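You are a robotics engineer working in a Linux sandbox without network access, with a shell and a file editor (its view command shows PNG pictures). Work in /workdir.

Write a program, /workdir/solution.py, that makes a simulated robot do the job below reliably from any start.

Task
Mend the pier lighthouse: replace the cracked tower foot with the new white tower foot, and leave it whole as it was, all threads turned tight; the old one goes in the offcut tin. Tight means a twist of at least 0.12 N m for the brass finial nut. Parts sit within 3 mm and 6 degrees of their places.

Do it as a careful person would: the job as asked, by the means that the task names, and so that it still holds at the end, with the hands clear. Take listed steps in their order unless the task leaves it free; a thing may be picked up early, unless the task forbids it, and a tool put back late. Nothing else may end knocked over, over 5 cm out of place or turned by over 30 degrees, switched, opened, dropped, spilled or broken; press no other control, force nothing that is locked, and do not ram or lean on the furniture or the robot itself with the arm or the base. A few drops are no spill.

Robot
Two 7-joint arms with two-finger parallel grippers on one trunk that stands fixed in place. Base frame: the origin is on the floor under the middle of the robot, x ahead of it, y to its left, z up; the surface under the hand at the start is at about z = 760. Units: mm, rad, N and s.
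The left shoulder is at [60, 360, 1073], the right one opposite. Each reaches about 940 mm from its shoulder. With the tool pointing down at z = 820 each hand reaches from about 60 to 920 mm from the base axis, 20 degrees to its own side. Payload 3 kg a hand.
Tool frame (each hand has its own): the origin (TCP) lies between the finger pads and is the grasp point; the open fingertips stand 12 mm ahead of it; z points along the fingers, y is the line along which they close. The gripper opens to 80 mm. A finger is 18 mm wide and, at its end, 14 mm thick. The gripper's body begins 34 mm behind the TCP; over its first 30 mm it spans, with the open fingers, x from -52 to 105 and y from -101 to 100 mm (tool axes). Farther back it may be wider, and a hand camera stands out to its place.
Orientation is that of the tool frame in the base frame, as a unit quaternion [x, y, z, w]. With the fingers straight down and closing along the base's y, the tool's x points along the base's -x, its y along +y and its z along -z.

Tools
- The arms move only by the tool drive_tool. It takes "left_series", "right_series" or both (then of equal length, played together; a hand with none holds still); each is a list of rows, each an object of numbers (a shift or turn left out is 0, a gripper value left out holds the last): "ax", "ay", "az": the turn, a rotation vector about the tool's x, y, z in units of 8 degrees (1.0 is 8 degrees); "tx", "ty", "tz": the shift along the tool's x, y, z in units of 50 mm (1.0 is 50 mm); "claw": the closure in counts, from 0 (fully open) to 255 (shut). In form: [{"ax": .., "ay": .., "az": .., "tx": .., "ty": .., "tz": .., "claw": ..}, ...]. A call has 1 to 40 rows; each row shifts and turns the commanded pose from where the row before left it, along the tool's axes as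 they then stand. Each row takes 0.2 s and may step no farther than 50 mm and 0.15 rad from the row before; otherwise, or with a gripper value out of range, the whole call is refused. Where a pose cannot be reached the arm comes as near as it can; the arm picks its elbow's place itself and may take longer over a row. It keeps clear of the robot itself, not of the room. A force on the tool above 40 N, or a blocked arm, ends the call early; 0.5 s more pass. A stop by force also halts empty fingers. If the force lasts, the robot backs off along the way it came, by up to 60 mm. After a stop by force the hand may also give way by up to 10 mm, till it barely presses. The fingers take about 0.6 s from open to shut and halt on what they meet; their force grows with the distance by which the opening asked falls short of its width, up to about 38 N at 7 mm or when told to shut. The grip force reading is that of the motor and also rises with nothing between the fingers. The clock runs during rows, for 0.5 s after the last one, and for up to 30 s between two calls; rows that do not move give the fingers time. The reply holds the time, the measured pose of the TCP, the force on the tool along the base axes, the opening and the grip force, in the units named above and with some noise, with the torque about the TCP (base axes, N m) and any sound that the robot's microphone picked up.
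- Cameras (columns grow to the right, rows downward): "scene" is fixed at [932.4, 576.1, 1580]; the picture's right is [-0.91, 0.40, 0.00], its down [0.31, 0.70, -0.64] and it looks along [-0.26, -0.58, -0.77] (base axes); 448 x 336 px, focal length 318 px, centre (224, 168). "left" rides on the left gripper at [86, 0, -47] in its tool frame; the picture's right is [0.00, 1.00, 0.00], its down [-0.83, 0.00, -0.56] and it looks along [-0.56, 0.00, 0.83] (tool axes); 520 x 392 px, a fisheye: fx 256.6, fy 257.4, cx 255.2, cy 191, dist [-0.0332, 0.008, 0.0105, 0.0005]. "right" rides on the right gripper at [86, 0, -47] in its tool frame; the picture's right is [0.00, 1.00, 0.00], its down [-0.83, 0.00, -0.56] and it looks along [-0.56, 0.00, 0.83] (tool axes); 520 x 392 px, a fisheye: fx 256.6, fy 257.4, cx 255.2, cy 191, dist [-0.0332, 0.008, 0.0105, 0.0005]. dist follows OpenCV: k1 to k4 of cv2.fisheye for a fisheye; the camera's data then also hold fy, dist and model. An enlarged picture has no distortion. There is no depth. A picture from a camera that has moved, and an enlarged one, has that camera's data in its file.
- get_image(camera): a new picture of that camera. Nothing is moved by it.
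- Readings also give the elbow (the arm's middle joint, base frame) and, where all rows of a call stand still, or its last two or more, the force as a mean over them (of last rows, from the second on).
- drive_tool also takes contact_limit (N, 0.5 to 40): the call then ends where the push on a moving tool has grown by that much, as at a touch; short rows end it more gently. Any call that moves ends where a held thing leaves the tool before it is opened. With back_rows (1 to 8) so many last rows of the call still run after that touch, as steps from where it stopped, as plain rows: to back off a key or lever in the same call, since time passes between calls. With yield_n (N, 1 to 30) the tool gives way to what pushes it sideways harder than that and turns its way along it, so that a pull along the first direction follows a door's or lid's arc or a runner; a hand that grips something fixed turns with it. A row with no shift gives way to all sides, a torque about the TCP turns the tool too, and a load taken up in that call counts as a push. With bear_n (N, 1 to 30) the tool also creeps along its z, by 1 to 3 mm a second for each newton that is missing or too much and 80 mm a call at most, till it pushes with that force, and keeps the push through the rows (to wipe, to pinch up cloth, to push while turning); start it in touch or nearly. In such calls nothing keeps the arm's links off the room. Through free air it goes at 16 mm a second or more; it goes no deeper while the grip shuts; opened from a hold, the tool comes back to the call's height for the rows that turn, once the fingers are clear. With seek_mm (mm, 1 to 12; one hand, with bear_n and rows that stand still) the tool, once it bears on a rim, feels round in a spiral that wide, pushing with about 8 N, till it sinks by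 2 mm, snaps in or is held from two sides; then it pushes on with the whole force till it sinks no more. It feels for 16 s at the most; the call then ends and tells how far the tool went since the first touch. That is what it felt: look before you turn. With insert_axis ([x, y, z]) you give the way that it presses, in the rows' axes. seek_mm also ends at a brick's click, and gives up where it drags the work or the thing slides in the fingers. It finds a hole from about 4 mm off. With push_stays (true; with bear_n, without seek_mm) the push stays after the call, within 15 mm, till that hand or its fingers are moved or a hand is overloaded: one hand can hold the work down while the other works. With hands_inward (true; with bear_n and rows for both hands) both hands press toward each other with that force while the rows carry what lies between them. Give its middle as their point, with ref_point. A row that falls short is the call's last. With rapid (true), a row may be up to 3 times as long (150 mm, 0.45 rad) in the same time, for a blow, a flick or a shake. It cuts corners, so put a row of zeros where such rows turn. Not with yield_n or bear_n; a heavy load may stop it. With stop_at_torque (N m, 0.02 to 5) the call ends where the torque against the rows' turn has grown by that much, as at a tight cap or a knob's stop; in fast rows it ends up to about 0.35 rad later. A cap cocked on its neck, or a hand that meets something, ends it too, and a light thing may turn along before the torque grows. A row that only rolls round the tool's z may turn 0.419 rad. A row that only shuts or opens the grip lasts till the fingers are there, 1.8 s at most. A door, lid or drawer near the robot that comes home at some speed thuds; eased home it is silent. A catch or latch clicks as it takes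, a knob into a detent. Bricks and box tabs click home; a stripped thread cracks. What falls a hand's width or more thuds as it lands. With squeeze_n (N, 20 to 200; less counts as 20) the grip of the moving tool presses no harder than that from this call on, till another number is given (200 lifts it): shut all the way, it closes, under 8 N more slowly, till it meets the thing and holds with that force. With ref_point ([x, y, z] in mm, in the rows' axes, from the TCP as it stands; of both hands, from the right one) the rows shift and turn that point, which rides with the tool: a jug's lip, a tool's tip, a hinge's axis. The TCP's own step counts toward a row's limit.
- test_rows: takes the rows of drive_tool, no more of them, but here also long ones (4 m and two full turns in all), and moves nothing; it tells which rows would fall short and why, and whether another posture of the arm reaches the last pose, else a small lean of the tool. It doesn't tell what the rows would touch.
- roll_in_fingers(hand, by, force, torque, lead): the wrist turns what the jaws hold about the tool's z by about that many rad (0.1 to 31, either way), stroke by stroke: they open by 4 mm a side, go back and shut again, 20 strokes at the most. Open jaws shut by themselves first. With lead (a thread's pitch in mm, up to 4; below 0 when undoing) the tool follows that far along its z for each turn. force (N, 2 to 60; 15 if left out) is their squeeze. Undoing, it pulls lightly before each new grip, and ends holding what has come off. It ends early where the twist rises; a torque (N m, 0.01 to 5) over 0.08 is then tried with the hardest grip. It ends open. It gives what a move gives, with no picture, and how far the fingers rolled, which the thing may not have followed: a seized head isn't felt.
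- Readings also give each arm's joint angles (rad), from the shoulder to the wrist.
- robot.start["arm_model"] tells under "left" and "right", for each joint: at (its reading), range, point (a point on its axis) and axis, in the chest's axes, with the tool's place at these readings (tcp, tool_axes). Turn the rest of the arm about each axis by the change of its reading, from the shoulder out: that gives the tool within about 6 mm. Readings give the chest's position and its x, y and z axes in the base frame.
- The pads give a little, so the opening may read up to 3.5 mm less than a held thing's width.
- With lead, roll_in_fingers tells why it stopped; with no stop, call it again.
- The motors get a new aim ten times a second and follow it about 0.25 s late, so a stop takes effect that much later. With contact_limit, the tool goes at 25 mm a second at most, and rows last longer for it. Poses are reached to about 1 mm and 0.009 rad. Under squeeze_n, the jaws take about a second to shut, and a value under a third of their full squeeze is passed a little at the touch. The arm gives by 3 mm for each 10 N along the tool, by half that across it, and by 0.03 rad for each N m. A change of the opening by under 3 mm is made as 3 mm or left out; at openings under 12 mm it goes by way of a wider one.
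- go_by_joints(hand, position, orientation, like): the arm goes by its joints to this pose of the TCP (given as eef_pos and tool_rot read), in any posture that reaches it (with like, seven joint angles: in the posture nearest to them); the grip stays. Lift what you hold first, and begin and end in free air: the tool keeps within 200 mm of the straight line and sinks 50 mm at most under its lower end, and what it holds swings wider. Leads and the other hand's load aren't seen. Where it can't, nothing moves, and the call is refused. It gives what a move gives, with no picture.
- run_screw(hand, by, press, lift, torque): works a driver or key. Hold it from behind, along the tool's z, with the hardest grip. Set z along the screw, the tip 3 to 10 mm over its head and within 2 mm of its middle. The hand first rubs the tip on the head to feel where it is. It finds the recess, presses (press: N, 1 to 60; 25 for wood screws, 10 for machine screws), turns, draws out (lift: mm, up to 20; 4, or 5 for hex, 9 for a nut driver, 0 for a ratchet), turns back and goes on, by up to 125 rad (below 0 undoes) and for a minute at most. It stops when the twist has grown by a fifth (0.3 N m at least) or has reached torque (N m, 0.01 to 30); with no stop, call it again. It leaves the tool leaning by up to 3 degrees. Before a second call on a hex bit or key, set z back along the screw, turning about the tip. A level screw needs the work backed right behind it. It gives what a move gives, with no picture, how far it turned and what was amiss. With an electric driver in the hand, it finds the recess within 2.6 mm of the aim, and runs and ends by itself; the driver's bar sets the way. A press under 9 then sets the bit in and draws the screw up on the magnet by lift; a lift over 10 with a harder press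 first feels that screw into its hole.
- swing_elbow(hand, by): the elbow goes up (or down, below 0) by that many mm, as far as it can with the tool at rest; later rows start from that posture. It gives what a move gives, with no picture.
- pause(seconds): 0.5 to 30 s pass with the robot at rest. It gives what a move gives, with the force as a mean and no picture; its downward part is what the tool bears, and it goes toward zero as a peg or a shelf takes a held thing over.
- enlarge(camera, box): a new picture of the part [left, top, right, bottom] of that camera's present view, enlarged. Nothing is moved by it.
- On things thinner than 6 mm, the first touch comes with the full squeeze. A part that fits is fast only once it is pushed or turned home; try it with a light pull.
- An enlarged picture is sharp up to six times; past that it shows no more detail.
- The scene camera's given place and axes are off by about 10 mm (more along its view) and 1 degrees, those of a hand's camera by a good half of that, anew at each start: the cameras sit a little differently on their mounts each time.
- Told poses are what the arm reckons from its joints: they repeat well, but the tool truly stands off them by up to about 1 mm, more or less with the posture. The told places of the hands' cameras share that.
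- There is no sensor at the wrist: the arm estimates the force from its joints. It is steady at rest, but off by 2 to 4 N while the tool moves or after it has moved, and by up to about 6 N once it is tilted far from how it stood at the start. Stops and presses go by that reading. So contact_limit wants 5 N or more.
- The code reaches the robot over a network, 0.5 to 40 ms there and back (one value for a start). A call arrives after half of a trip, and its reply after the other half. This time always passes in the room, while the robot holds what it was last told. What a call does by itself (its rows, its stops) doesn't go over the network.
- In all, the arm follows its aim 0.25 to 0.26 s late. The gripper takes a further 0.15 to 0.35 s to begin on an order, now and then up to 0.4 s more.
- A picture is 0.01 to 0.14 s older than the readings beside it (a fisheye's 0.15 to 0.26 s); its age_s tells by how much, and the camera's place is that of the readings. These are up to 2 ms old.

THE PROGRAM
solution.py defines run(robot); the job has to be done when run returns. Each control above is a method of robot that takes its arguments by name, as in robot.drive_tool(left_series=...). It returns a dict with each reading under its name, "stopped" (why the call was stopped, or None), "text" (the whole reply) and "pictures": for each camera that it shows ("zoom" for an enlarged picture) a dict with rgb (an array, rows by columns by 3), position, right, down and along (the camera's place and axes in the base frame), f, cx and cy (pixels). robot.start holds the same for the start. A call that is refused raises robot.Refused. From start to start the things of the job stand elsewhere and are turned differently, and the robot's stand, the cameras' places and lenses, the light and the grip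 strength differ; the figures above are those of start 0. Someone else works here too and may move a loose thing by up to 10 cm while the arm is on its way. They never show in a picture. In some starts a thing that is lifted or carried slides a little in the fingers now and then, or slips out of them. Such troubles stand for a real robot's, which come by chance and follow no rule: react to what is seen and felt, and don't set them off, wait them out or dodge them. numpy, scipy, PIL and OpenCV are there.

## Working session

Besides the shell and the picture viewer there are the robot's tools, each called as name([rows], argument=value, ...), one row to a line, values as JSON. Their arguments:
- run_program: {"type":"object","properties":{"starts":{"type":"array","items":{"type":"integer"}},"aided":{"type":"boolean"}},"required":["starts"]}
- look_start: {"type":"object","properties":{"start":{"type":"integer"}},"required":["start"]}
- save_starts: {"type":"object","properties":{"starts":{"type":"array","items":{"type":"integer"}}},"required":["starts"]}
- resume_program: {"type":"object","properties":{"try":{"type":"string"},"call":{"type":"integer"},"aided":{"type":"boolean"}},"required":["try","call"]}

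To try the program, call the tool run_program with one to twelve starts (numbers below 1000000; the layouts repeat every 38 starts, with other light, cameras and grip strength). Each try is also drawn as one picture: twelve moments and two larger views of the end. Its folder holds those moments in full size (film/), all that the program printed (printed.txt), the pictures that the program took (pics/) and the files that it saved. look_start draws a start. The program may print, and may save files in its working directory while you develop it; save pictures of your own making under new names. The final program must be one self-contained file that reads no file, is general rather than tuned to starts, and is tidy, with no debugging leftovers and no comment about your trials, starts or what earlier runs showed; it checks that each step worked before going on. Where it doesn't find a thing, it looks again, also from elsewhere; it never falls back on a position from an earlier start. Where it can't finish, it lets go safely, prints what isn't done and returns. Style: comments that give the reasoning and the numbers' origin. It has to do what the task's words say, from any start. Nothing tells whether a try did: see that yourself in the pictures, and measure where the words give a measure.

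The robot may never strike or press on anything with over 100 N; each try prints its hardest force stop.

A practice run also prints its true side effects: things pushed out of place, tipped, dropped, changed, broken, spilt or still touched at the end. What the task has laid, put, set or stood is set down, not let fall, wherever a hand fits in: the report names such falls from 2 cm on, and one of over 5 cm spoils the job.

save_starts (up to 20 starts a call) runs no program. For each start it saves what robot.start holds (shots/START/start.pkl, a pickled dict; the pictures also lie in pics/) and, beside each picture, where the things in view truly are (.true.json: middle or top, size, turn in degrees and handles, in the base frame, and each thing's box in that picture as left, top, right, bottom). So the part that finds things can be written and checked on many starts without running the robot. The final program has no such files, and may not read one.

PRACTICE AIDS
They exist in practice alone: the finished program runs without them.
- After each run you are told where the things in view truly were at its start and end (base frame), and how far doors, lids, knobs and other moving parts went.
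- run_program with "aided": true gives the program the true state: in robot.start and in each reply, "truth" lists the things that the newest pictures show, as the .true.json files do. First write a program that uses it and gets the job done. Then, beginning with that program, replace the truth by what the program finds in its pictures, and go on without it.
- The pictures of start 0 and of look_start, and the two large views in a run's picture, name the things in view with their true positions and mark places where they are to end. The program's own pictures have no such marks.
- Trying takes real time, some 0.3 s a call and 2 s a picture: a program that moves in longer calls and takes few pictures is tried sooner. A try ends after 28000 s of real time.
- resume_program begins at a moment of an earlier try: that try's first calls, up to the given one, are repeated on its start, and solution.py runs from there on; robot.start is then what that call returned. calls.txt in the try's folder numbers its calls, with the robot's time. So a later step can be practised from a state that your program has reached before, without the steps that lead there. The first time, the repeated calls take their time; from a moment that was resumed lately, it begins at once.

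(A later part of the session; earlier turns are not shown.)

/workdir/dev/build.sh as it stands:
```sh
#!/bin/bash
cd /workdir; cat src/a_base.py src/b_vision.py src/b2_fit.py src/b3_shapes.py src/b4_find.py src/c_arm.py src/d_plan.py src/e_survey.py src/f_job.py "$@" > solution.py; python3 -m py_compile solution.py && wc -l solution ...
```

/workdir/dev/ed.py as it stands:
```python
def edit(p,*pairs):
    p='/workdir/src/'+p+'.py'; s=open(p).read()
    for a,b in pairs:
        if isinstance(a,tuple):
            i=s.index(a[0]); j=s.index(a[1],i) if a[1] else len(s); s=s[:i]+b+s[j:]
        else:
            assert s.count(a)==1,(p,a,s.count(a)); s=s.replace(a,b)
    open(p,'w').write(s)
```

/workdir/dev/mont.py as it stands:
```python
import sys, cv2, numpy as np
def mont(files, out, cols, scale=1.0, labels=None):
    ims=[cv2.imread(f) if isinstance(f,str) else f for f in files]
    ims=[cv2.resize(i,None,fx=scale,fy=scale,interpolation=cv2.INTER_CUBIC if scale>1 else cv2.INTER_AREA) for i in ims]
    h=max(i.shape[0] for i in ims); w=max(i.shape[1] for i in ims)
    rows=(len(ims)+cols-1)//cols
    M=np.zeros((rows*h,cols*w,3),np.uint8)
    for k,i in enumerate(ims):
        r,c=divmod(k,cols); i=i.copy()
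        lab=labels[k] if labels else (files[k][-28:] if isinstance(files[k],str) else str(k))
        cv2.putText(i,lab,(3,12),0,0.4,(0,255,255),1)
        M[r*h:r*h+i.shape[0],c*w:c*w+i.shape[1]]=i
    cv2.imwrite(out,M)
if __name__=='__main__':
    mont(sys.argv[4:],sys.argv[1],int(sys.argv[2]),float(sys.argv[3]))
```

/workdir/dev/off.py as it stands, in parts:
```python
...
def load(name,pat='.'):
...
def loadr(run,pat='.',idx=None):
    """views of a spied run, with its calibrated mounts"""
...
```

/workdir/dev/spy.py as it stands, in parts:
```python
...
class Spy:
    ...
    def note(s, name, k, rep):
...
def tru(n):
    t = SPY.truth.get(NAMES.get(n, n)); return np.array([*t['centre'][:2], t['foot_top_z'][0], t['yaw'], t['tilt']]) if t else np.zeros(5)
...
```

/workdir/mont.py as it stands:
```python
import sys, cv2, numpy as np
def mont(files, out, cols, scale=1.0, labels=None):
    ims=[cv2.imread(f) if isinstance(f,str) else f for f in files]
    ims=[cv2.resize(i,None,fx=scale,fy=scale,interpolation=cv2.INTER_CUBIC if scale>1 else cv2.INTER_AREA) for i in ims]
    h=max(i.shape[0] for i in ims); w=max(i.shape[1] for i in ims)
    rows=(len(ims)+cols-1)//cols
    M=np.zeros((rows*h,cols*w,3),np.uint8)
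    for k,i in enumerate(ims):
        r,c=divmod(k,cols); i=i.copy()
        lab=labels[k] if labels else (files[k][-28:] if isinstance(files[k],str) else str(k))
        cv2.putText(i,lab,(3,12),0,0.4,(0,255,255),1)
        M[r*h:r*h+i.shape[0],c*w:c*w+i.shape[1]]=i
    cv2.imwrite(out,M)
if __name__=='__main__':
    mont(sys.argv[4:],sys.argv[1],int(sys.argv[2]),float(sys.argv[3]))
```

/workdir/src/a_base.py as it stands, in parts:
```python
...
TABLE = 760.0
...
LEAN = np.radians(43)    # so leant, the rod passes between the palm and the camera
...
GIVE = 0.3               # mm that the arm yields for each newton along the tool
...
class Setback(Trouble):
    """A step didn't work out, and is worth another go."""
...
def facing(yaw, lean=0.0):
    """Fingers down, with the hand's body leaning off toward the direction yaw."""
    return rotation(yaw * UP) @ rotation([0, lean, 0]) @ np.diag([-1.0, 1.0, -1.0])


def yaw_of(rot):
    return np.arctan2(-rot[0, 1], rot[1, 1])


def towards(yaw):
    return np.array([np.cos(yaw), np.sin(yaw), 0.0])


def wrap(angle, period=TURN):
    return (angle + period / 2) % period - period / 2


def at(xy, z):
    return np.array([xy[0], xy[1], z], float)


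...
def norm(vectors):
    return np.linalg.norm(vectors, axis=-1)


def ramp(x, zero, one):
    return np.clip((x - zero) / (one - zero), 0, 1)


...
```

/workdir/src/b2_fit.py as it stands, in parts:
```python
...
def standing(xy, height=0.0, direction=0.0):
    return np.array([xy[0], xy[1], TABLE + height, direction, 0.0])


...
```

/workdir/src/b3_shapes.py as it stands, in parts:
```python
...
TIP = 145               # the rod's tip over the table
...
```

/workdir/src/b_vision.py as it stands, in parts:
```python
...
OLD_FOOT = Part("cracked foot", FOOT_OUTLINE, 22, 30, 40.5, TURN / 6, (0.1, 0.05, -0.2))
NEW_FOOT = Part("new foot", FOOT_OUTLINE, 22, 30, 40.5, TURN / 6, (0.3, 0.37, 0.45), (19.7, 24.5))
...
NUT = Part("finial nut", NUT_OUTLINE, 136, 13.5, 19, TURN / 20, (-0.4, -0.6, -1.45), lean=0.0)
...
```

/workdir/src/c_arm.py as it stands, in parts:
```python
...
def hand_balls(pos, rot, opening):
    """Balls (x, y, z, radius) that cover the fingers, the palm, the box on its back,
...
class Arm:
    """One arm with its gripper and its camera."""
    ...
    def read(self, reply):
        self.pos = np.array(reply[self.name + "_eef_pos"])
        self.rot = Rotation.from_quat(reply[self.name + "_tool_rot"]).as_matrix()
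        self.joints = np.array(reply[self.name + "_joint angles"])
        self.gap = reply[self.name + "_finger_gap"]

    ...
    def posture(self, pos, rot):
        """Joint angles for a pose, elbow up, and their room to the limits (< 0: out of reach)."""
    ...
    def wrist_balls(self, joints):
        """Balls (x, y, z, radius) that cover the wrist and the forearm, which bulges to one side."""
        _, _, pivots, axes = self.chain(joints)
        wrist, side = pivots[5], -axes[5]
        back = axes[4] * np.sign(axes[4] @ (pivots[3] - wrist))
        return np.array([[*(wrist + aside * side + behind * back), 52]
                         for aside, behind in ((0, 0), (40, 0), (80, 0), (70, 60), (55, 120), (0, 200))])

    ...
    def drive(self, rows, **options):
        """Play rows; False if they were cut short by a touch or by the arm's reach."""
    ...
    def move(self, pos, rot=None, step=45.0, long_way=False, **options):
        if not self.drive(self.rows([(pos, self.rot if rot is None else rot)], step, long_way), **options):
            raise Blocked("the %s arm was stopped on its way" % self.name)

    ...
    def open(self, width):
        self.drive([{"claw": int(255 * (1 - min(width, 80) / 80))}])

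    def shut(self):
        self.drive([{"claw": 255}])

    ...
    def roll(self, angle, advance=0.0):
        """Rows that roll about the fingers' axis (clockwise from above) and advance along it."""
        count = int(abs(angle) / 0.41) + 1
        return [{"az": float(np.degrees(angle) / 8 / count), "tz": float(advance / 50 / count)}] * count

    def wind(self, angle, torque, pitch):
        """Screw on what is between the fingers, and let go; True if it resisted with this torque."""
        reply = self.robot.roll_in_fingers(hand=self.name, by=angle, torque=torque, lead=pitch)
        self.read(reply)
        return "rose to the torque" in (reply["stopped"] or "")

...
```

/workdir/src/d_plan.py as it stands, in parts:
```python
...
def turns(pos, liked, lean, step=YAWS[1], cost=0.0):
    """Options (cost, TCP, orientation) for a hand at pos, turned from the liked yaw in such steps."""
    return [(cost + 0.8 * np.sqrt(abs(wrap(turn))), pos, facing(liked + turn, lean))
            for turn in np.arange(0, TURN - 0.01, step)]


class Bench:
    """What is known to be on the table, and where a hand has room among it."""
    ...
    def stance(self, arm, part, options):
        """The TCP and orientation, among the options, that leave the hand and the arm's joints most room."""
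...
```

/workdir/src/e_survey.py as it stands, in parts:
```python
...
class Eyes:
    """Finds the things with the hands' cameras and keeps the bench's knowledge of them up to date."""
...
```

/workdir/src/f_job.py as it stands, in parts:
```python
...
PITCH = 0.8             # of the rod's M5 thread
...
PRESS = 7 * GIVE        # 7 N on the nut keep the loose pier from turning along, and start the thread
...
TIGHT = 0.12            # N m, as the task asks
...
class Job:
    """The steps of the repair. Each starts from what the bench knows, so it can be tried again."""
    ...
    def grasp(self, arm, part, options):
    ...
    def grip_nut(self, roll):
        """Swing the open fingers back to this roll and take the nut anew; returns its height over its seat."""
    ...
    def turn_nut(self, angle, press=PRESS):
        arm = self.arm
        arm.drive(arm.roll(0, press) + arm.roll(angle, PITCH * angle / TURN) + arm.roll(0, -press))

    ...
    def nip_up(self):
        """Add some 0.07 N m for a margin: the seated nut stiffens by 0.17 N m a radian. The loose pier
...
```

```bash
cd /workdir && cat dev/off.py | head -40; python3 - <<'E'
import pickle, numpy as np
def show(r,a,b):
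    L=pickle.load(open(f'runs/{r}/log.pkl','rb'))
    for i in range(a,b):
        tag,rep,st,tr,name,k=L[i]
        p=tr['model pier']; n=tr['brass finial nut']
        print(i,tag[-34:],name[:6],k if name=='drive_tool' else '',st['right_eef_pos'],st['right_ft_force'],st['right_finger_gap'],'pier',p['centre'],p['yaw'],p['tilt'],'nut',n['yaw'],n['foot_top_z'][0])
L=pickle.load(open('runs/023_start14/log.pkl','rb'))
w=[i for i,l in enumerate(L) if l[4]=='roll_in_fingers']
show('023_start14',w[2],w[4]+6)
show('023_start113',360,392)
E
```

```text
# offline helpers
import pickle,glob,re,sys,time,numpy as np,cv2
sys.path.insert(0,'/workdir/dev')
np.set_printoptions(precision=2,suppress=True,linewidth=200)
import types
S=types.ModuleType('S'); sys.modules['S']=S
exec(compile(''.join(open(f).read() for f in ['/workdir/src/a_base.py','/workdir/src/b_vision.py']+sorted(glob.glob('/workdir/src/b[0-9]*.py'))+sorted(glob.glob('/workdir/src/[c-z]*.py'))),'all','exec'),S.__dict__)
globals().update({k:v for k,v in S.__dict__.items() if not k.startswith('__')})
from mont import mont
NAMES = {OLD_FOOT: 'cracked tower foot', NEW_FOOT: 'white tower foot', TOWER_TOP: 'red tower top', GALLERY: 'black gallery', LANTERN: 'yellow lantern', ROOF: 'green roof', NUT: 'brass finial nut'}
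BYNAME={p.name:p for p in NAMES}
class FakeArm:
    def __init__(s,name): s.name=name; s.mount=np.zeros(6); s.held=None
    read=Arm.read
def load(name,pat='.'):
    arms={h:FakeArm(h) for h in('left','right')}; out=[]
    for i,tag,rep,last,T in pickle.load(open('/workdir/data/%s.pkl'%name,'rb')):
        if not re.search(pat,tag): continue
        for c,p in rep['pictures'].items():
            a=None
            if c!='scene':
                a=arms[min(arms,key=lambda h:norm(np.array(p['position'])-last[h+'_eef_pos']))]; a.read(last)
                if norm(a.pos-p['position'])>130: a=None
            v=View(p,a); v.tag,v.i,v.T,v.cam=tag,i,T,c; out.append(v)
    return arms,out
RUNS=[f.split('/')[-1][:-4] for f in sorted(glob.glob('/workdir/data/*_start*.pkl'))]
def draw(view,items,scale=1.5,im=None):
    if im is None: im=cv2.resize(view.rgb.astype(np.uint8)[...,::-1],None,fx=scale,fy=scale,interpolation=cv2.INTER_CUBIC)
    for k,(shape,pose) in enumerate(items):
        for u in view.project(placed(shape.seen(view,pose)[:,0],pose)):
            cv2.circle(im,tuple((((u+.5)*scale-.5)*16).astype(int).tolist()),14,[(255,0,255),(0,255,255),(255,255,0)][k%3],-1,cv2.LINE_AA,4)
    return im
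def tpose(T,name):
    t=T[name]; return np.array([*t['centre'][:2],t['foot_top_z'][0],np.radians(t['yaw']),0])
ALL=[OLD_FOOT,TOWER_TOP,GALLERY,LANTERN,ROOF,NUT]; NEW=[NEW_FOOT]+ALL[1:]
def loadc(name,pat):
    arms,V=load(name,pat); arms['right'].mount=pickle.load(open('/workdir/data/mounts10.pkl','rb'))[name]; return arms,V
def stats(name,E,sc=None):
    E=np.array(E); print('%-22s n=%3d'%(name,len(E)),'mean',E.mean(0),'sd',E.std(0),'max',abs(E).max(0),*(['score',np.percentile(sc,[0,10,50])] if sc else []))
def bias(v): return np.r_[v.pos+v.rot@CAMERA-v.lens['position'],0,0]
568 put_on/tighten:finial nut roll_i  [414.0, -154.5, 910.4] [0.8, -0.4, 0.3] 31.2 pier [413.0, -155.0, 832.0] -120.0 0 nut 36.0 896.0
569 put_on/tighten/grip_nut:finial nut drive_ {'right_series': 1} [414.1, -154.5, 910.4] [0.8, -0.5, 0.3] 38.4 pier [413.0, -155.0, 832.0] -120.0 0 nut 36.0 896.0
570 put_on/tighten/grip_nut:finial nut drive_ {'right_series': 2} [413.6, -154.4, 910.0] [-0.4, 0.2, 1.5] 38.4 pier [413.0, -155.0, 832.0] -120.0 0 nut 36.0 896.0
571 en/grip_nut/watch_tower:finial nut drive_ {'right_series': 1} [413.8, -154.5, 910.1] [0.3, -0.8, 1.8] 38.4 pier [413.0, -155.0, 832.0] -120.0 0 nut 36.0 896.0
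572 en/grip_nut/watch_tower:finial nut enlarg  [413.8, -154.5, 910.1] [0.3, -0.8, 1.8] 38.4 pier [413.0, -155.0, 832.0] -120.0 0 nut 36.0 896.0
573 put_on/tighten/grip_nut:finial nut drive_ {'right_series': 1} [413.8, -154.5, 910.1] [0.3, -0.8, 1.6] 38.4 pier [413.0, -155.0, 832.0] -120.0 0 nut 36.0 896.0
574 put_on/tighten/grip_nut:finial nut drive_ {'right_series': 1} [413.9, -154.6, 910.1] [1.0, -1.1, 1.7] 19.4 pier [413.0, -155.0, 832.0] -120.0 0 nut 37.0 896.0
575 put_on/tighten:finial nut roll_i  [413.4, -155.0, 910.9] [-0.2, 0.2, 0.1] 31.2 pier [413.0, -156.0, 832.0] -133.0 0 nut 1.0 896.0
576 put_on/tighten/grip_nut:finial nut drive_ {'right_series': 1} [413.4, -155.0, 910.9] [-0.2, 0.0, 0.3] 38.4 pier [413.0, -156.0, 832.0] -133.0 0 nut 1.0 896.0
577 put_on/tighten/grip_nut:finial nut drive_ {'right_series': 2} [413.0, -154.2, 910.6] [0.4, -1.3, 0.9] 38.4 pier [413.0, -156.0, 832.0] -133.0 0 nut 1.0 896.0
578 en/grip_nut/watch_tower:finial nut drive_ {'right_series': 1} [413.1, -154.5, 910.6] [0.8, -2.2, 0.5] 38.4 pier [413.0, -156.0, 832.0] -133.0 0 nut 1.0 896.0
579 en/grip_nut/watch_tower:finial nut enlarg  [413.1, -154.5, 910.6] [0.8, -2.2, 0.5] 38.4 pier [413.0, -156.0, 832.0] -133.0 0 nut 1.0 896.0
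580 put_on/tighten/grip_nut:finial nut drive_ {'right_series': 1} [413.8, -155.3, 910.2] [1.5, -2.0, 0.3] 38.4 pier [413.0, -156.0, 832.0] -133.0 0 nut 1.0 896.0
581 put_on/tighten/grip_nut:finial nut drive_ {'right_series': 1} [413.6, -155.1, 910.2] [-1.0, -0.4, 0.2] 19.4 pier [413.0, -156.0, 832.0] -133.0 0 nut 1.0 896.0
582 put_on/tighten:finial nut roll_i  [413.4, -155.0, 910.1] [-0.2, 0.0, 0.2] 31.2 pier [412.0, -156.0, 832.0] -134.0 0 nut -30.0 896.0
583 put_on/tighten/grip_nut:finial nut drive_ {'right_series': 1} [413.4, -155.0, 910.0] [-0.1, -0.1, 0.1] 38.4 pier [412.0, -156.0, 832.0] -134.0 0 nut -30.0 896.0
584 put_on/tighten/grip_nut:finial nut drive_ {'right_series': 2} [413.3, -154.9, 910.3] [0.1, -1.9, -0.1] 38.4 pier [412.0, -156.0, 832.0] -134.0 0 nut -30.0 896.0
585 en/grip_nut/watch_tower:finial nut drive_ {'right_series': 1} [413.4, -155.1, 910.4] [-0.1, -1.3, 0.3] 38.4 pier [412.0, -156.0, 832.0] -134.0 0 nut -30.0 896.0
586 en/grip_nut/watch_tower:finial nut enlarg  [413.4, -155.1, 910.4] [-0.1, -1.3, 0.3] 38.4 pier [412.0, -156.0, 832.0] -134.0 0 nut -30.0 896.0
587 put_on/tighten/grip_nut:finial nut drive_ {'right_series': 1} [412.1, -155.3, 910.5] [-1.2, -0.8, 1.0] 38.4 pier [412.0, -156.0, 832.0] -134.0 0 nut -30.0 896.0
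360 put_on/take/pick/grasp:new foot drive_ {'right_series': 1} [787.1, -226.0, 1029.8] [0.6, 0.0, -2.7] 70.0 pier [801.0, -136.0, 832.0] 153.0 0 nut -166.0 760.0
361 /take/pick/grasp/approach:new foot test_r  [787.1, -226.0, 1029.8] [0.6, 0.0, -2.7] 70.0 pier [801.0, -136.0, 832.0] 153.0 0 nut -166.0 760.0
362 /take/pick/grasp/approach:new foot test_r  [787.1, -226.0, 1029.8] [0.6, 0.0, -2.7] 70.0 pier [801.0, -136.0, 832.0] 153.0 0 nut -166.0 760.0
363 /take/pick/grasp/approach:new foot test_r  [787.1, -226.0, 1029.8] [0.6, 0.0, -2.7] 70.0 pier [801.0, -136.0, 832.0] 153.0 0 nut -166.0 760.0
364 /take/pick/grasp/approach:new foot drive_ {'right_series': 8} [567.4, -244.4, 1020.3] [1.0, 1.0, -3.3] 70.0 pier [801.0, -136.0, 832.0] 153.0 0 nut -166.0 760.0
365 /take/pick/grasp/approach:new foot test_r  [567.4, -244.4, 1020.3] [1.0, 1.0, -3.3] 70.0 pier [801.0, -136.0, 832.0] 153.0 0 nut -166.0 760.0
366 /take/pick/grasp/approach:new foot drive_ {'right_series': 17} [905.0, -137.0, 969.5] [2.2, -1.4, -4.0] 70.0 pier [801.0, -136.0, 832.0] 153.0 0 nut -166.0 760.0
367 /take/pick/grasp/approach:new foot drive_ {'right_series': 3, 'contact_limit': 18} [904.3, -137.5, 850.8] [3.6, 0.4, -1.7] 70.0 pier [801.0, -136.0, 832.0] 153.0 0 nut -166.0 760.0
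368 /take/pick/grasp/approach:new foot drive_ {'right_series': 6} [902.7, -137.7, 968.9] [4.2, -1.8, -4.2] 70.0 pier [801.0, -136.0, 832.0] 153.0 0 nut -166.0 760.0
369 /take/pick/grasp/approach:new foot test_r  [902.7, -137.7, 968.9] [4.2, -1.8, -4.2] 70.0 pier [801.0, -136.0, 832.0] 153.0 0 nut -166.0 760.0
370 /take/pick/grasp/approach:new foot drive_ {'right_series': 4} [904.4, -136.5, 970.5] [1.1, -1.0, -3.3] 70.0 pier [801.0, -136.0, 832.0] 153.0 0 nut -166.0 760.0
371 /take/pick/grasp/approach:new foot drive_ {'right_series': 4, 'contact_limit': 18} [905.0, -138.1, 848.1] [1.7, -0.2, -2.8] 70.0 pier [801.0, -136.0, 833.0] 153.0 0 nut -166.0 760.0
372 /take/pick/grasp/approach:new foot drive_ {'right_series': 7} [902.5, -138.2, 969.4] [1.2, -0.6, -3.1] 70.0 pier [801.0, -136.0, 832.0] 153.0 0 nut -166.0 760.0
373 /take/pick/grasp/approach:new foot test_r  [902.5, -138.2, 969.4] [1.2, -0.6, -3.1] 70.0 pier [801.0, -136.0, 832.0] 153.0 0 nut -166.0 760.0
374 /take/pick/grasp/approach:new foot test_r  [902.5, -138.2, 969.4] [1.2, -0.6, -3.1] 70.0 pier [801.0, -136.0, 832.0] 153.0 0 nut -166.0 760.0
375 /take/pick/grasp/approach:new foot test_r  [902.5, -138.2, 969.4] [1.2, -0.6, -3.1] 70.0 pier [801.0, -136.0, 832.0] 153.0 0 nut -166.0 760.0
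376 /take/pick/grasp/approach:new foot drive_ {'right_series': 20} [563.4, -229.8, 1018.2] [1.1, 0.8, -2.0] 70.0 pier [801.0, -136.0, 832.0] 153.0 0 nut -166.0 760.0
377 /take/pick/grasp/approach:new foot test_r  [563.4, -229.8, 1018.2] [1.1, 0.8, -2.0] 70.0 pier [801.0, -136.0, 832.0] 153.0 0 nut -166.0 760.0
378 /take/pick/grasp/approach:new foot drive_ {'right_series': 23} [903.9, -136.8, 970.3] [-0.9, 0.7, -1.4] 70.0 pier [801.0, -136.0, 832.0] 153.0 0 nut -166.0 760.0
379 /take/pick/grasp/approach:new foot drive_ {'right_series': 4, 'contact_limit': 18} [905.0, -138.0, 877.4] [0.3, -1.0, -2.1] 70.0 pier [801.0, -136.0, 832.0] 153.0 0 nut -166.0 760.0
380 /take/pick/grasp/approach:new foot drive_ {'right_series': 5} [905.1, -139.0, 969.4] [0.6, 0.6, -5.2] 70.0 pier [801.0, -136.0, 832.0] 153.0 0 nut -166.0 760.0
381 /take/pick/grasp/approach:new foot test_r  [905.1, -139.0, 969.4] [0.6, 0.6, -5.2] 70.0 pier [801.0, -136.0, 832.0] 153.0 0 nut -166.0 760.0
382 /take/pick/grasp/approach:new foot test_r  [905.1, -139.0, 969.4] [0.6, 0.6, -5.2] 70.0 pier [801.0, -136.0, 832.0] 153.0 0 nut -166.0 760.0
383 /take/pick/grasp/approach:new foot test_r  [905.1, -139.0, 969.4] [0.6, 0.6, -5.2] 70.0 pier [801.0, -136.0, 832.0] 153.0 0 nut -166.0 760.0
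384 /take/pick/grasp/approach:new foot drive_ {'right_series': 23} [562.9, -228.2, 1020.3] [2.9, -0.8, -1.6] 70.0 pier [801.0, -136.0, 832.0] 153.0 0 nut -166.0 760.0
385 /take/pick/grasp/approach:new foot test_r  [562.9, -228.2, 1020.3] [2.9, -0.8, -1.6] 70.0 pier [801.0, -136.0, 832.0] 153.0 0 nut -166.0 760.0
386 /take/pick/grasp/approach:new foot drive_ {'right_series': 13} [904.7, -137.5, 968.3] [2.6, -0.8, -3.5] 70.0 pier [801.0, -136.0, 832.0] 153.0 0 nut -166.0 760.0
387 /take/pick/grasp/approach:new foot drive_ {'right_series': 3, 'contact_limit': 18} [905.3, -137.7, 836.1] [3.7, -0.5, -0.7] 70.0 pier [801.0, -136.0, 832.0] 153.0 0 nut -166.0 760.0
388 ake/pick/grasp/watch_part:new foot drive_ {'right_series': 1} [905.4, -137.9, 836.1] [3.7, -0.6, -0.7] 70.0 pier [801.0, -136.0, 832.0] 153.0 0 nut -166.0 760.0
389 ake/pick/grasp/watch_part:new foot enlarg  [905.4, -137.9, 836.1] [3.7, -0.6, -0.7] 70.0 pier [801.0, -136.0, 832.0] 153.0 0 nut -166.0 760.0
390 put_on/take/pick/grasp:new foot drive_ {'right_series': 1} [905.4, -137.9, 836.2] [3.7, -0.5, -0.8] 55.1 pier [801.0, -136.0, 832.0] 153.0 0 nut -166.0 760.0
391 put_on/take/pick/grasp:new foot drive_ {'right_series': 1} [904.6, -138.1, 820.4] [3.6, 0.6, -2.6] 55.1 pier [801.0, -137.0, 833.0] 153.0 0 nut -166.0 760.0
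```

```bash
cd /workdir/dev && sed -n 40,80p off.py; python3 - <<'E'
from off import *
L=pickle.load(open('/workdir/runs/023_start113/log.pkl','rb'))
class R: start=L[0][1]
arm=Arm(R,'right')
T=L[367][3]
for n,t in T.items():
    if 'centre' in t and norm(np.array(t['centre'][:2])-[905,-138])<330: print(n,t['centre'],t.get('size'),t['foot_top_z'])
for i in (367,371,379,387,391,392,393,394,395):
    arm.read(L[i][2]); rod=np.array([at([801,-136],z) for z in range(780,906,2)])
    hb=hand_balls(arm.pos,arm.rot,70); wb=arm.wrist_balls(arm.joints)
    d=lambda B:(norm(B[:,None,:3]-rod)-B[:,3:]).min(1)
    print(i,arm.pos,round(yaw_of(arm.rot)*57.3),arm.joints,'hand %.0f'%d(hb).min(),d(hb).argmin(),'wrist',d(wb).round(),'tip in tool',((rod[-1]-arm.pos)@arm.rot).round(), L[i][3]['model pier']['centre'])
    if L[i][1].get('stopped'): print('   ',L[i][1]['stopped'][:400])
E
```

```text
def bias(v): return np.r_[v.pos+v.rot@CAMERA-v.lens['position'],0,0]
def loadr(run,pat='.',idx=None):
    """views of a spied run, with its calibrated mounts"""
    arms={h:FakeArm(h) for h in('left','right')}; out=[]
    for m in re.finditer(r'calibrated (\w+) \[([^\]]*)\]',open('/workdir/runs/%s/printed.txt'%run).read()): arms[m[1]].mount=np.array(m[2].split(),float)
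    for i,(tag,rep,last,T,call,args) in enumerate(pickle.load(open('/workdir/runs/%s/log.pkl'%run,'rb'))):
        if call not in('enlarge','get_image') or not re.search(pat,tag) or (idx and i not in idx): continue
        for c,p in rep['pictures'].items():
            a=arms.get(args['camera'])
            if a: a.read(last)
            v=View(p,a); v.tag,v.i,v.T,v.cam,v.run=tag,i,T,c,run; v.part=BYNAME.get(tag.split(':')[1]); out.append(v)
    return out
def crop(v,items,centre,size=300,scale=1.5):
    u=v.project(centre[None])[0]*scale; return cv2.getRectSubPix(draw(v,items,scale),(size,size),(float(u[0]),float(u[1])))
model pier [801.0, -136.0, 832.0] [130.0, 64.0, 145.0] [760.0, 905.0]
white tower foot [905.0, -138.0, 778.0] [44.0, 44.0, 36.0] [760.0, 796.0]
black gallery [761.0, -319.0, 768.0] [46.0, 46.0, 16.0] [760.0, 775.0]
green roof [679.0, -341.0, 767.0] [34.0, 34.0, 15.0] [760.0, 775.0]
brass finial nut [722.0, -259.0, 770.0] [20.0, 20.0, 20.0] [760.0, 780.0]
tiny folded-wing radar plane [595.0, -203.0, 772.0] [20.0, 15.0, 9.0] [768.0, 776.0]
sprue corner [603.0, -63.0, 762.0] [36.0, 15.0, 3.0] [760.0, 763.0]
tiny narrow delta jet [603.0, -236.0, 769.0] [15.0, 24.0, 10.0] [763.0, 774.0]
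sprue stub [599.0, -124.0, 762.0] [11.0, 10.0, 3.0] [760.0, 763.0]
tiny jet [910.0, -22.0, 764.0] [31.0, 24.0, 8.0] [760.0, 769.0]
spare runner [910.0, -20.0, 762.0] [84.0, 64.0, 4.0] [760.0, 764.0]
tiny tow tractor [603.0, -135.0, 763.0] [4.0, 5.0, 7.0] [760.0, 767.0]
cork sanding block [910.0, 150.0, 772.0] [71.0, 36.0, 24.0] [760.0, 784.0]
destroyer hull [850.0, -450.0, 769.0] [200.0, 32.0, 18.0] [760.0, 779.0]
frigate hull [920.0, -440.0, 769.0] [170.0, 28.0, 18.0] [760.0, 778.0]
367 [ 904.3 -137.5  850.8] -180 [-0.05  1.24  0.52  0.99 -1.29  0.45 -2.13] hand -16 53 wrist [ 74.  91. 116. 157. 204. 269.] tip in tool [ -41.   -3. -109.] [801.0, -136.0, 832.0]
    stopped in row 3 (right hand): the force on the tool changed by as much as was asked; the commanded pose now lies on the row's line, as far along as the tool got
371 [ 905.  -138.1  848.1] -150 [-0.24  1.4   0.86  1.   -1.02  0.38 -3.08] hand 5 53 wrist [ 83. 104. 131. 170. 215. 275.] tip in tool [ -30.  -54. -101.] [801.0, -136.0, 833.0]
    stopped in row 4 (right hand): the force on the tool changed by as much as was asked; the commanded pose now lies on the row's line, as far along as the tool got
379 [ 905.  -138.   877.4] -120 [0.02 1.24 0.37 0.82 0.4  0.72 1.93] hand -0 4 wrist [104. 112. 129. 167. 213. 279.] tip in tool [-22. -91. -52.] [801.0, -136.0, 832.0]
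    stopped in row 4 (right hand): the force on the tool changed by as much as was asked; the commanded pose now lies on the row's line, as far along as the tool got
387 [ 905.3 -137.7  836.1] 150 [ 0.19  1.33  0.33  0.71 -1.2   0.84 -1.7 ] hand -6 53 wrist [ 50.  63.  86. 126. 174. 242.] tip in tool [ -20.   51. -112.] [801.0, -136.0, 832.0]
391 [ 904.6 -138.1  820.4] 150 [ 0.2   1.36  0.33  0.69 -1.2   0.82 -1.7 ] hand -14 53 wrist [ 40.  51.  73. 115. 165. 235.] tip in tool [ -10.   49. -123.] [801.0, -137.0, 833.0]
392 [ 904.6 -139.9  790. ] 150 [ 0.24  1.52  0.32  0.47 -1.16  0.84 -1.76] hand -16 53 wrist [ 25.  25.  44.  90. 144. 221.] tip in tool [  11.   49. -146.] [801.0, -137.0, 833.0]
393 [ 904.1 -140.3  789.7] 149 [ 0.25  1.54  0.33  0.44 -1.16  0.86 -1.77] hand -16 53 wrist [ 25.  24.  42.  90. 144. 221.] tip in tool [  11.   49. -145.] [801.0, -137.0, 833.0]
394 [ 904.1 -140.1  969.3] 150 [ 0.17  1.06  0.33  0.88 -1.09  0.92 -1.78] hand 77 50 wrist [166. 187. 212. 240. 275. 322.] tip in tool [-111.   48.  -15.] [801.0, -137.0, 832.0]
395 [ 904.1 -140.1  969.3] 150 [ 0.17  1.06  0.33  0.88 -1.09  0.92 -1.78] hand 77 50 wrist [166. 187. 212. 240. 275. 322.] tip in tool [-111.   48.  -15.] [801.0, -137.0, 832.0]
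```

View /workdir/runs/023_start113/film.png

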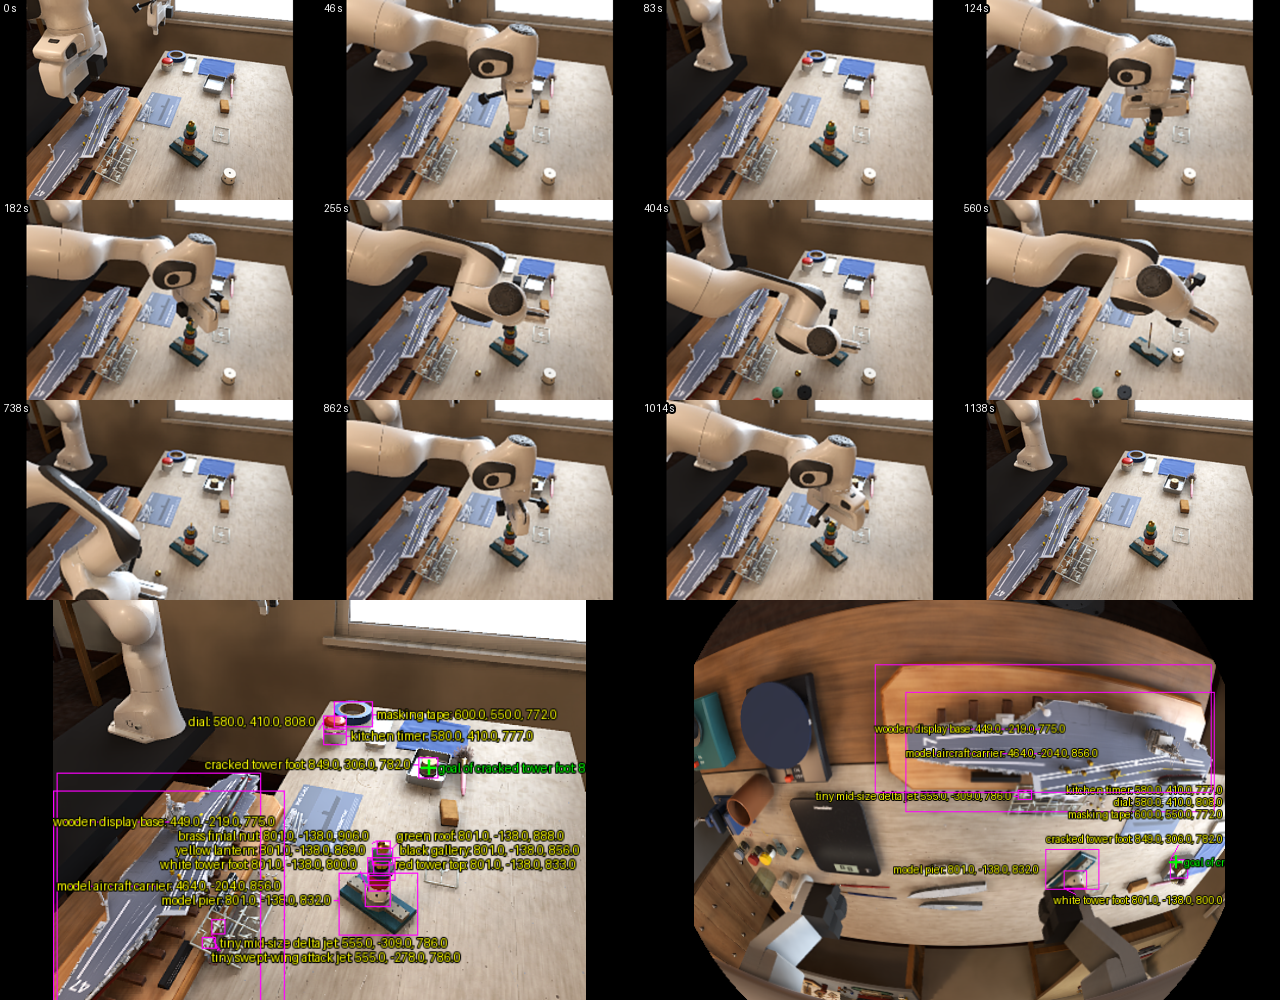

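```bash
cd /workdir/dev && python3 - <<'E'
from ed import edit
edit('c_arm',
 ('''        self.held, self.twist = None, 0.0   # the part in the fingers, and its heading less the hand's
''','''        self.held = None            # the part in the fingers
        self.twist = 0.0            # its heading less the hand's
        self.lean = 0.0             # the hand's lean at which it is upright
'''),
 ('self.held, self.twist = part, heading - yaw_of(self.rot)', 'self.held, self.twist, self.lean = part, heading - yaw_of(self.rot), np.arcsin(self.rot[2, 0])'),
 ('by=angle, torque=torque', 'by=angle, force=60, torque=torque'))
edit('d_plan',
 ('''(x, y, radius, height), the tower first."""
        posts = [(*self.pier[:2], 24, 156)]''','''(x, y, radius, height), the rod and its stack first."""
        stack_height = OLD_FOOT.seat + sum(part.height for part in self.stack)
        posts = [(*self.pier[:2], 12, TIP + 10), (*self.pier[:2], 24, stack_height)]'''),
 ('posts = posts[1:]','posts = posts[2:]'),
 ('return 20 * ramp(room, 15, -8) ** 2 + 3','return (max(15 - room, 0) / 5) ** 2 + 3'))
edit('f_job',
 ('''        self.grasp(arm, part, turns(at(pose, TABLE + part.grip), liked, part.lean))
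''','''        # Where the hand has no room at its usual lean, it takes another and brings the part into the open.
        self.grasp(arm, part, [option for lean in (LEAN, LEAN / 2, 0.0) for option in
                               turns(at(pose, TABLE + part.grip), liked, lean, cost=6 * (lean != part.lean))])
        if abs(arm.lean - part.lean) > 0.1:
            self.park(arm, [arm])
            raise Setback("the %s had to be brought into the open" % part.name)
'''),
 ('''        self.park(arm, [arm], back if arm.rot[2, 0] > 0 else forward)
''','''        arm.lean = back if arm.lean > 0 else forward
        self.park(arm, [arm])
'''),
 ('def park(self, arm, arms, lean=None):','def park(self, arm, arms):'),
 ('yaw_of(arm.rot), lean or part.lean, cost=cost)','yaw_of(arm.rot), arm.lean, cost=cost)'))
E
cat > mc.py <<'E'
from off import *
L=pickle.load(open('/workdir/runs/023_start113/log.pkl','rb'))
class R: start=L[0][1]
arm=Arm(R,'right'); b=Bench()
for v in loadr('023_start113','look_over',range(360)): b.note(v)
b.pier=standing((801,-136),0,np.radians(153)); b.tin=standing((850,310),0,1.57); b.stack=[]
rod=np.array([at([801,-136],z) for z in range(780,906,2)])
d=lambda B:(norm(B[:,None,:3]-rod)-B[:,3:]).min()
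for xy in [(905,-138),(946,-214),(880,-100),(870,-130),(930,-120),(960,-140),(990,-200),(900,-200),(860,-220),(850,-60),(920,-170)]:
    pos=at(xy,TABLE+30); t=time.time()
    try:
        p,r=b.stance(arm,NEW_FOOT,[o for lean in (LEAN,LEAN/2,0.) for o in turns(pos,3.0,lean,cost=6*(lean!=LEAN))])
        j,room=arm.posture(p,r)
        print(xy,round(yaw_of(r)*57.3),round(np.arcsin(r[2,0])*57.3),'hand %.0f wrist %.0f room %.2f'%(d(hand_balls(p,r,55)),d(arm.wrist_balls(j)),room),'%.1fs'%(time.time()-t))
    except Trouble as e: print(xy,e)
for lean in (48,-24):
    B=hand_balls(np.array([0,0,15.]),facing(0,np.radians(lean)),50)[4:]; k=(B[:,2]-B[:,3]).argmin(); print(lean,k+4,(B[:,2]-B[:,3]).min(),len(B)+4)
E
OMP_NUM_THREADS=1 python3 mc.py
```

```text
(905, -138) -128 43 hand -4 wrist 43 room 0.30 1.0s
(946, -214) -173 43 hand 39 wrist 80 room 0.12 1.1s
(880, -100) 157 43 hand -1 wrist 37 room 0.43 0.7s
(870, -130) -128 43 hand -8 wrist 56 room 0.50 0.6s
(930, -120) the right hand can't reach the place of the new foot
(960, -140) the right hand can't reach the place of the new foot
(990, -200) the right hand can't reach the place of the new foot
(900, -200) -128 43 hand 18 wrist 89 room 0.45 0.2s
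(860, -220) -128 43 hand 40 wrist 116 room 0.64 0.1s
(850, -60) 142 43 hand 18 wrist 77 room 0.30 0.2s
(920, -170) -128 43 hand 13 wrist 70 room 0.08 1.0s
48 48 7.765549816014143 56
-24 52 12.654019112210634 56
```

```bash
cd /workdir/dev && python3 - <<'E'
from ed import edit
edit('d_plan',
 ('''        """A cost for coming within 15 mm of known things, and a milder one for the others,
        which are taken to be the taller the wider they are."""''','''        """A cost for touching the table or coming within 15 mm of known things, and a milder one for
        the others, which are taken to be the taller the wider they are."""
        if (balls[:, 2] - balls[:, 3]).min() < TABLE - 1:
            return np.inf'''))
edit('f_job',
 ('for lean in (LEAN, LEAN / 2, 0.0) for option in','for lean in LEAN * np.array([0, 0.5, 1, 1.35]) for option in'),
 ('# Where the hand has no room at its usual lean, it takes another and brings the part into the open.','# Where the usual lean leaves no room or reach, the hand takes another and brings the part into the open.'))
E
sed -i 's/for lean in (LEAN,LEAN\/2,0.)/for lean in LEAN*np.array([0,.5,1,1.35])/; s/(920,-170)\]/(920,-170),(940,-150),(965,-214),(980,-250)]/' mc.py
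cat >> mc.py <<'E'
for p in NEW:
    print(p.name,[round((lambda B:(B[:,2]-B[:,3]).min())(hand_balls(np.array([0,0,p.grip]),facing(0,l),50)),1) for l in LEAN*np.array([0,.5,1,1.35])])
import json
for f in sorted(glob.glob('/workdir/shots/*/pics/*scene.true.json')):
    J=json.load(open(f)); J=J if isinstance(J,list) else J.get('things',J)
    for t in J:
        if t['name']=='white tower foot' and min(norm(np.array(t['centre'][:2])-[60,s*360]) for s in(-1,1))>730: print(f.split('/')[3],t['centre'],norm(np.array(t['centre'][:2])-[60,-360]).round())
E
OMP_NUM_THREADS=1 python3 mc.py
```

```text
(905, -138) -128 43 hand -4 wrist 43 room 0.30 1.3s
(946, -214) -173 43 hand 39 wrist 80 room 0.12 1.6s
(880, -100) 157 43 hand -1 wrist 37 room 0.43 1.0s
(870, -130) -128 43 hand -8 wrist 56 room 0.50 0.9s
(930, -120) the right hand can't reach the place of the new foot
(960, -140) the right hand can't reach the place of the new foot
(990, -200) the right hand can't reach the place of the new foot
(900, -200) -128 43 hand 18 wrist 89 room 0.45 0.3s
(860, -220) -128 43 hand 40 wrist 116 room 0.64 0.1s
(850, -60) 142 43 hand 18 wrist 77 room 0.30 0.3s
(920, -170) -128 43 hand 13 wrist 70 room 0.08 1.3s
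(940, -150) the right hand can't reach the place of the new foot
(965, -214) the right hand can't reach the place of the new foot
(980, -250) the right hand can't reach the place of the new foot
48 48 7.765549816014143 56
-24 52 12.654019112210634 56
new foot [np.float64(16.0), np.float64(16.3), np.float64(17.1), np.float64(10.7)]
red tower top [np.float64(10.0), np.float64(10.3), np.float64(11.1), np.float64(4.7)]
gallery [np.float64(1.5), np.float64(1.8), np.float64(2.6), np.float64(-3.8)]
lantern [np.float64(9.0), np.float64(9.3), np.float64(10.1), np.float64(3.7)]
roof [np.float64(1.5), np.float64(1.8), np.float64(2.6), np.float64(-3.8)]
finial nut [np.float64(-0.5), np.float64(-0.2), np.float64(0.6), np.float64(-5.8)]
0 [915.0, -247.0, 778.0] 862.0
17 [925.0, -277.0, 778.0] 869.0
37 [947.0, -214.0, 778.0] 899.0
38 [915.0, -247.0, 778.0] 862.0
```

```bash
cd /workdir/dev && cat > mc2.py <<'E'
from off import *
L=pickle.load(open('/workdir/runs/023_start113/log.pkl','rb'))
class R: start=L[0][1]
arm=Arm(R,'right'); print(arm.shoulder, arm.low, arm.high)
br=np.radians(12)
for lean in (0,21,32,43,50,58,-20):
    out=[]
    for dy in (0,20,45,90):
        best=0
        for r in range(760,1000,5):
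            j,room=arm.posture(at(arm.shoulder+r*towards(br),790),facing(br+np.pi*(lean>=0)+np.radians(dy),np.radians(lean)))
            if room>-0.5: best=r; bj=j; broom=room
            elif r>best+20 and best: break
        out.append(best)
        if dy==0: j0=bj,round(broom,2)
    print(lean,out,j0)
E
OMP_NUM_THREADS=1 python3 mc2.py
```

```text
[  59.9 -360.  1073.2] [-2.86 -1.73 -2.86  0.1  -2.86 -0.58 -3.65] [2.86 1.73 2.86 3.04 2.86 3.12 2.08]
0 [800, 800, 780, 800] (array([ 0.1 ,  1.34,  0.3 ,  0.65, -0.31,  1.18, -3.06]), np.float64(0.23))
21 [865, 860, 845, 795] (array([ 0.13,  1.46,  0.24,  0.52, -0.29,  0.81, -3.07]), np.float64(0.1))
32 [885, 880, 860, 790] (array([ 0.11,  1.47,  0.25,  0.6 , -0.34,  0.54, -3.03]), np.float64(0.18))
43 [900, 895, 875, 785] (array([ 0.17,  1.59,  0.11,  0.46, -0.16,  0.34, -3.09]), np.float64(0.06))
50 [900, 895, 880, 775] (array([ 0.14,  1.59,  0.16,  0.53, -0.33,  0.16, -2.99]), np.float64(0.11))
58 [895, 900, 880, 765] (array([ 0.15,  1.6 ,  0.06,  0.58, -0.37, -0.05, -2.85]), np.float64(0.12))
-20 [860, 860, 845, 800] (array([ 0.2 ,  1.38,  0.01,  0.65, -0.02,  0.76,  0.  ]), np.float64(0.23))
```

```bash
cd /workdir/dev && python3 - <<'E'
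from ed import edit
edit('d_plan',
 ('''        """A cost for touching the table or coming within 15 mm of known things, and a milder one for
        the others, which are taken to be the taller the wider they are."""
        if (balls[:, 2] - balls[:, 3]).min() < TABLE - 1:
            return np.inf''','''        """A cost for coming within 15 mm of known things, and a milder one for the others,
        which are taken to be the taller the wider they are."""'''))
edit('f_job',
 (('        # Where the usual lean leaves','        if abs(arm.lean - part.lean)'),'''        # Where the usual lean leaves no room, the hand takes another and brings the part into the open.
        options = [option for lean in (0.0, LEAN / 2, LEAN)
                   for option in turns(at(pose, TABLE + part.grip), liked, lean, cost=6 * (lean != part.lean))]
        if part is NEW_FOOT:    # at the edge of the arm's reach, the pads can also take it short of its axis
            options += [(cost + 1, pos + 6 * towards(yaw_of(rot)), rot) for cost, pos, rot in options]
        self.grasp(arm, part, options)
'''),
 ('''                self.nip_up()
''','''                self.turn_nut(0.4, PRESS / 2)
'''),
 (('    def nip_up','    # Finishing'),''))
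E
cat > x3.py <<'E'


def exp(job):
    arm = job.arm
    def rel():
        job.grip_nut(0); return '%d/%d' % (wrap(tru(NUT)[3] - tru('model pier')[3], 360), tru('model pier')[3])
    def undo():
        for k in range(4):
            job.grip_nut(0); r = wrap(tru(NUT)[3] - tru('model pier')[3], 360)
            if r > 30: break
            arm.open(26); arm.move(at(arm.pos, 904), step=2); arm.shut(); arm.drive(arm.roll(np.radians(r - 40 - 7 * len(done))))
    job.grip_nut(0); print('grip', SPY.last['right_grasp_force']); done = []
    for n in (0, 2, 3.5, 5):
        undo(); out = []
        for k in range(5):
            t = arm.wind(0.6, TIGHT, PITCH); f = SPY.last['fingers rolled']; out.append(('T%.2f:' % f if t else '-:') + rel())
            if t: break
        for k in range(2):
            job.turn_nut(0.35, n * GIVE); out.append('nip ' + rel())
        for k in range(2):
            t = arm.wind(0.6, TIGHT, PITCH); f = SPY.last['fingers rolled']; out.append(('T%.2f:' % f if t else '-:') + rel())
        print('press', n, *out); done.append(n)
    arm.open(38)
Eyes.find_tin = lambda *a: None
Eyes.find_part = lambda *a: None
_steps = Job.steps
Job.steps = lambda s: _steps(s)[:1] + [('x', lambda: exp(s), None)]
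E
cd ..; dev/build.sh dev/spy.py dev/x3.py
```

```text
1434 solution.py
```

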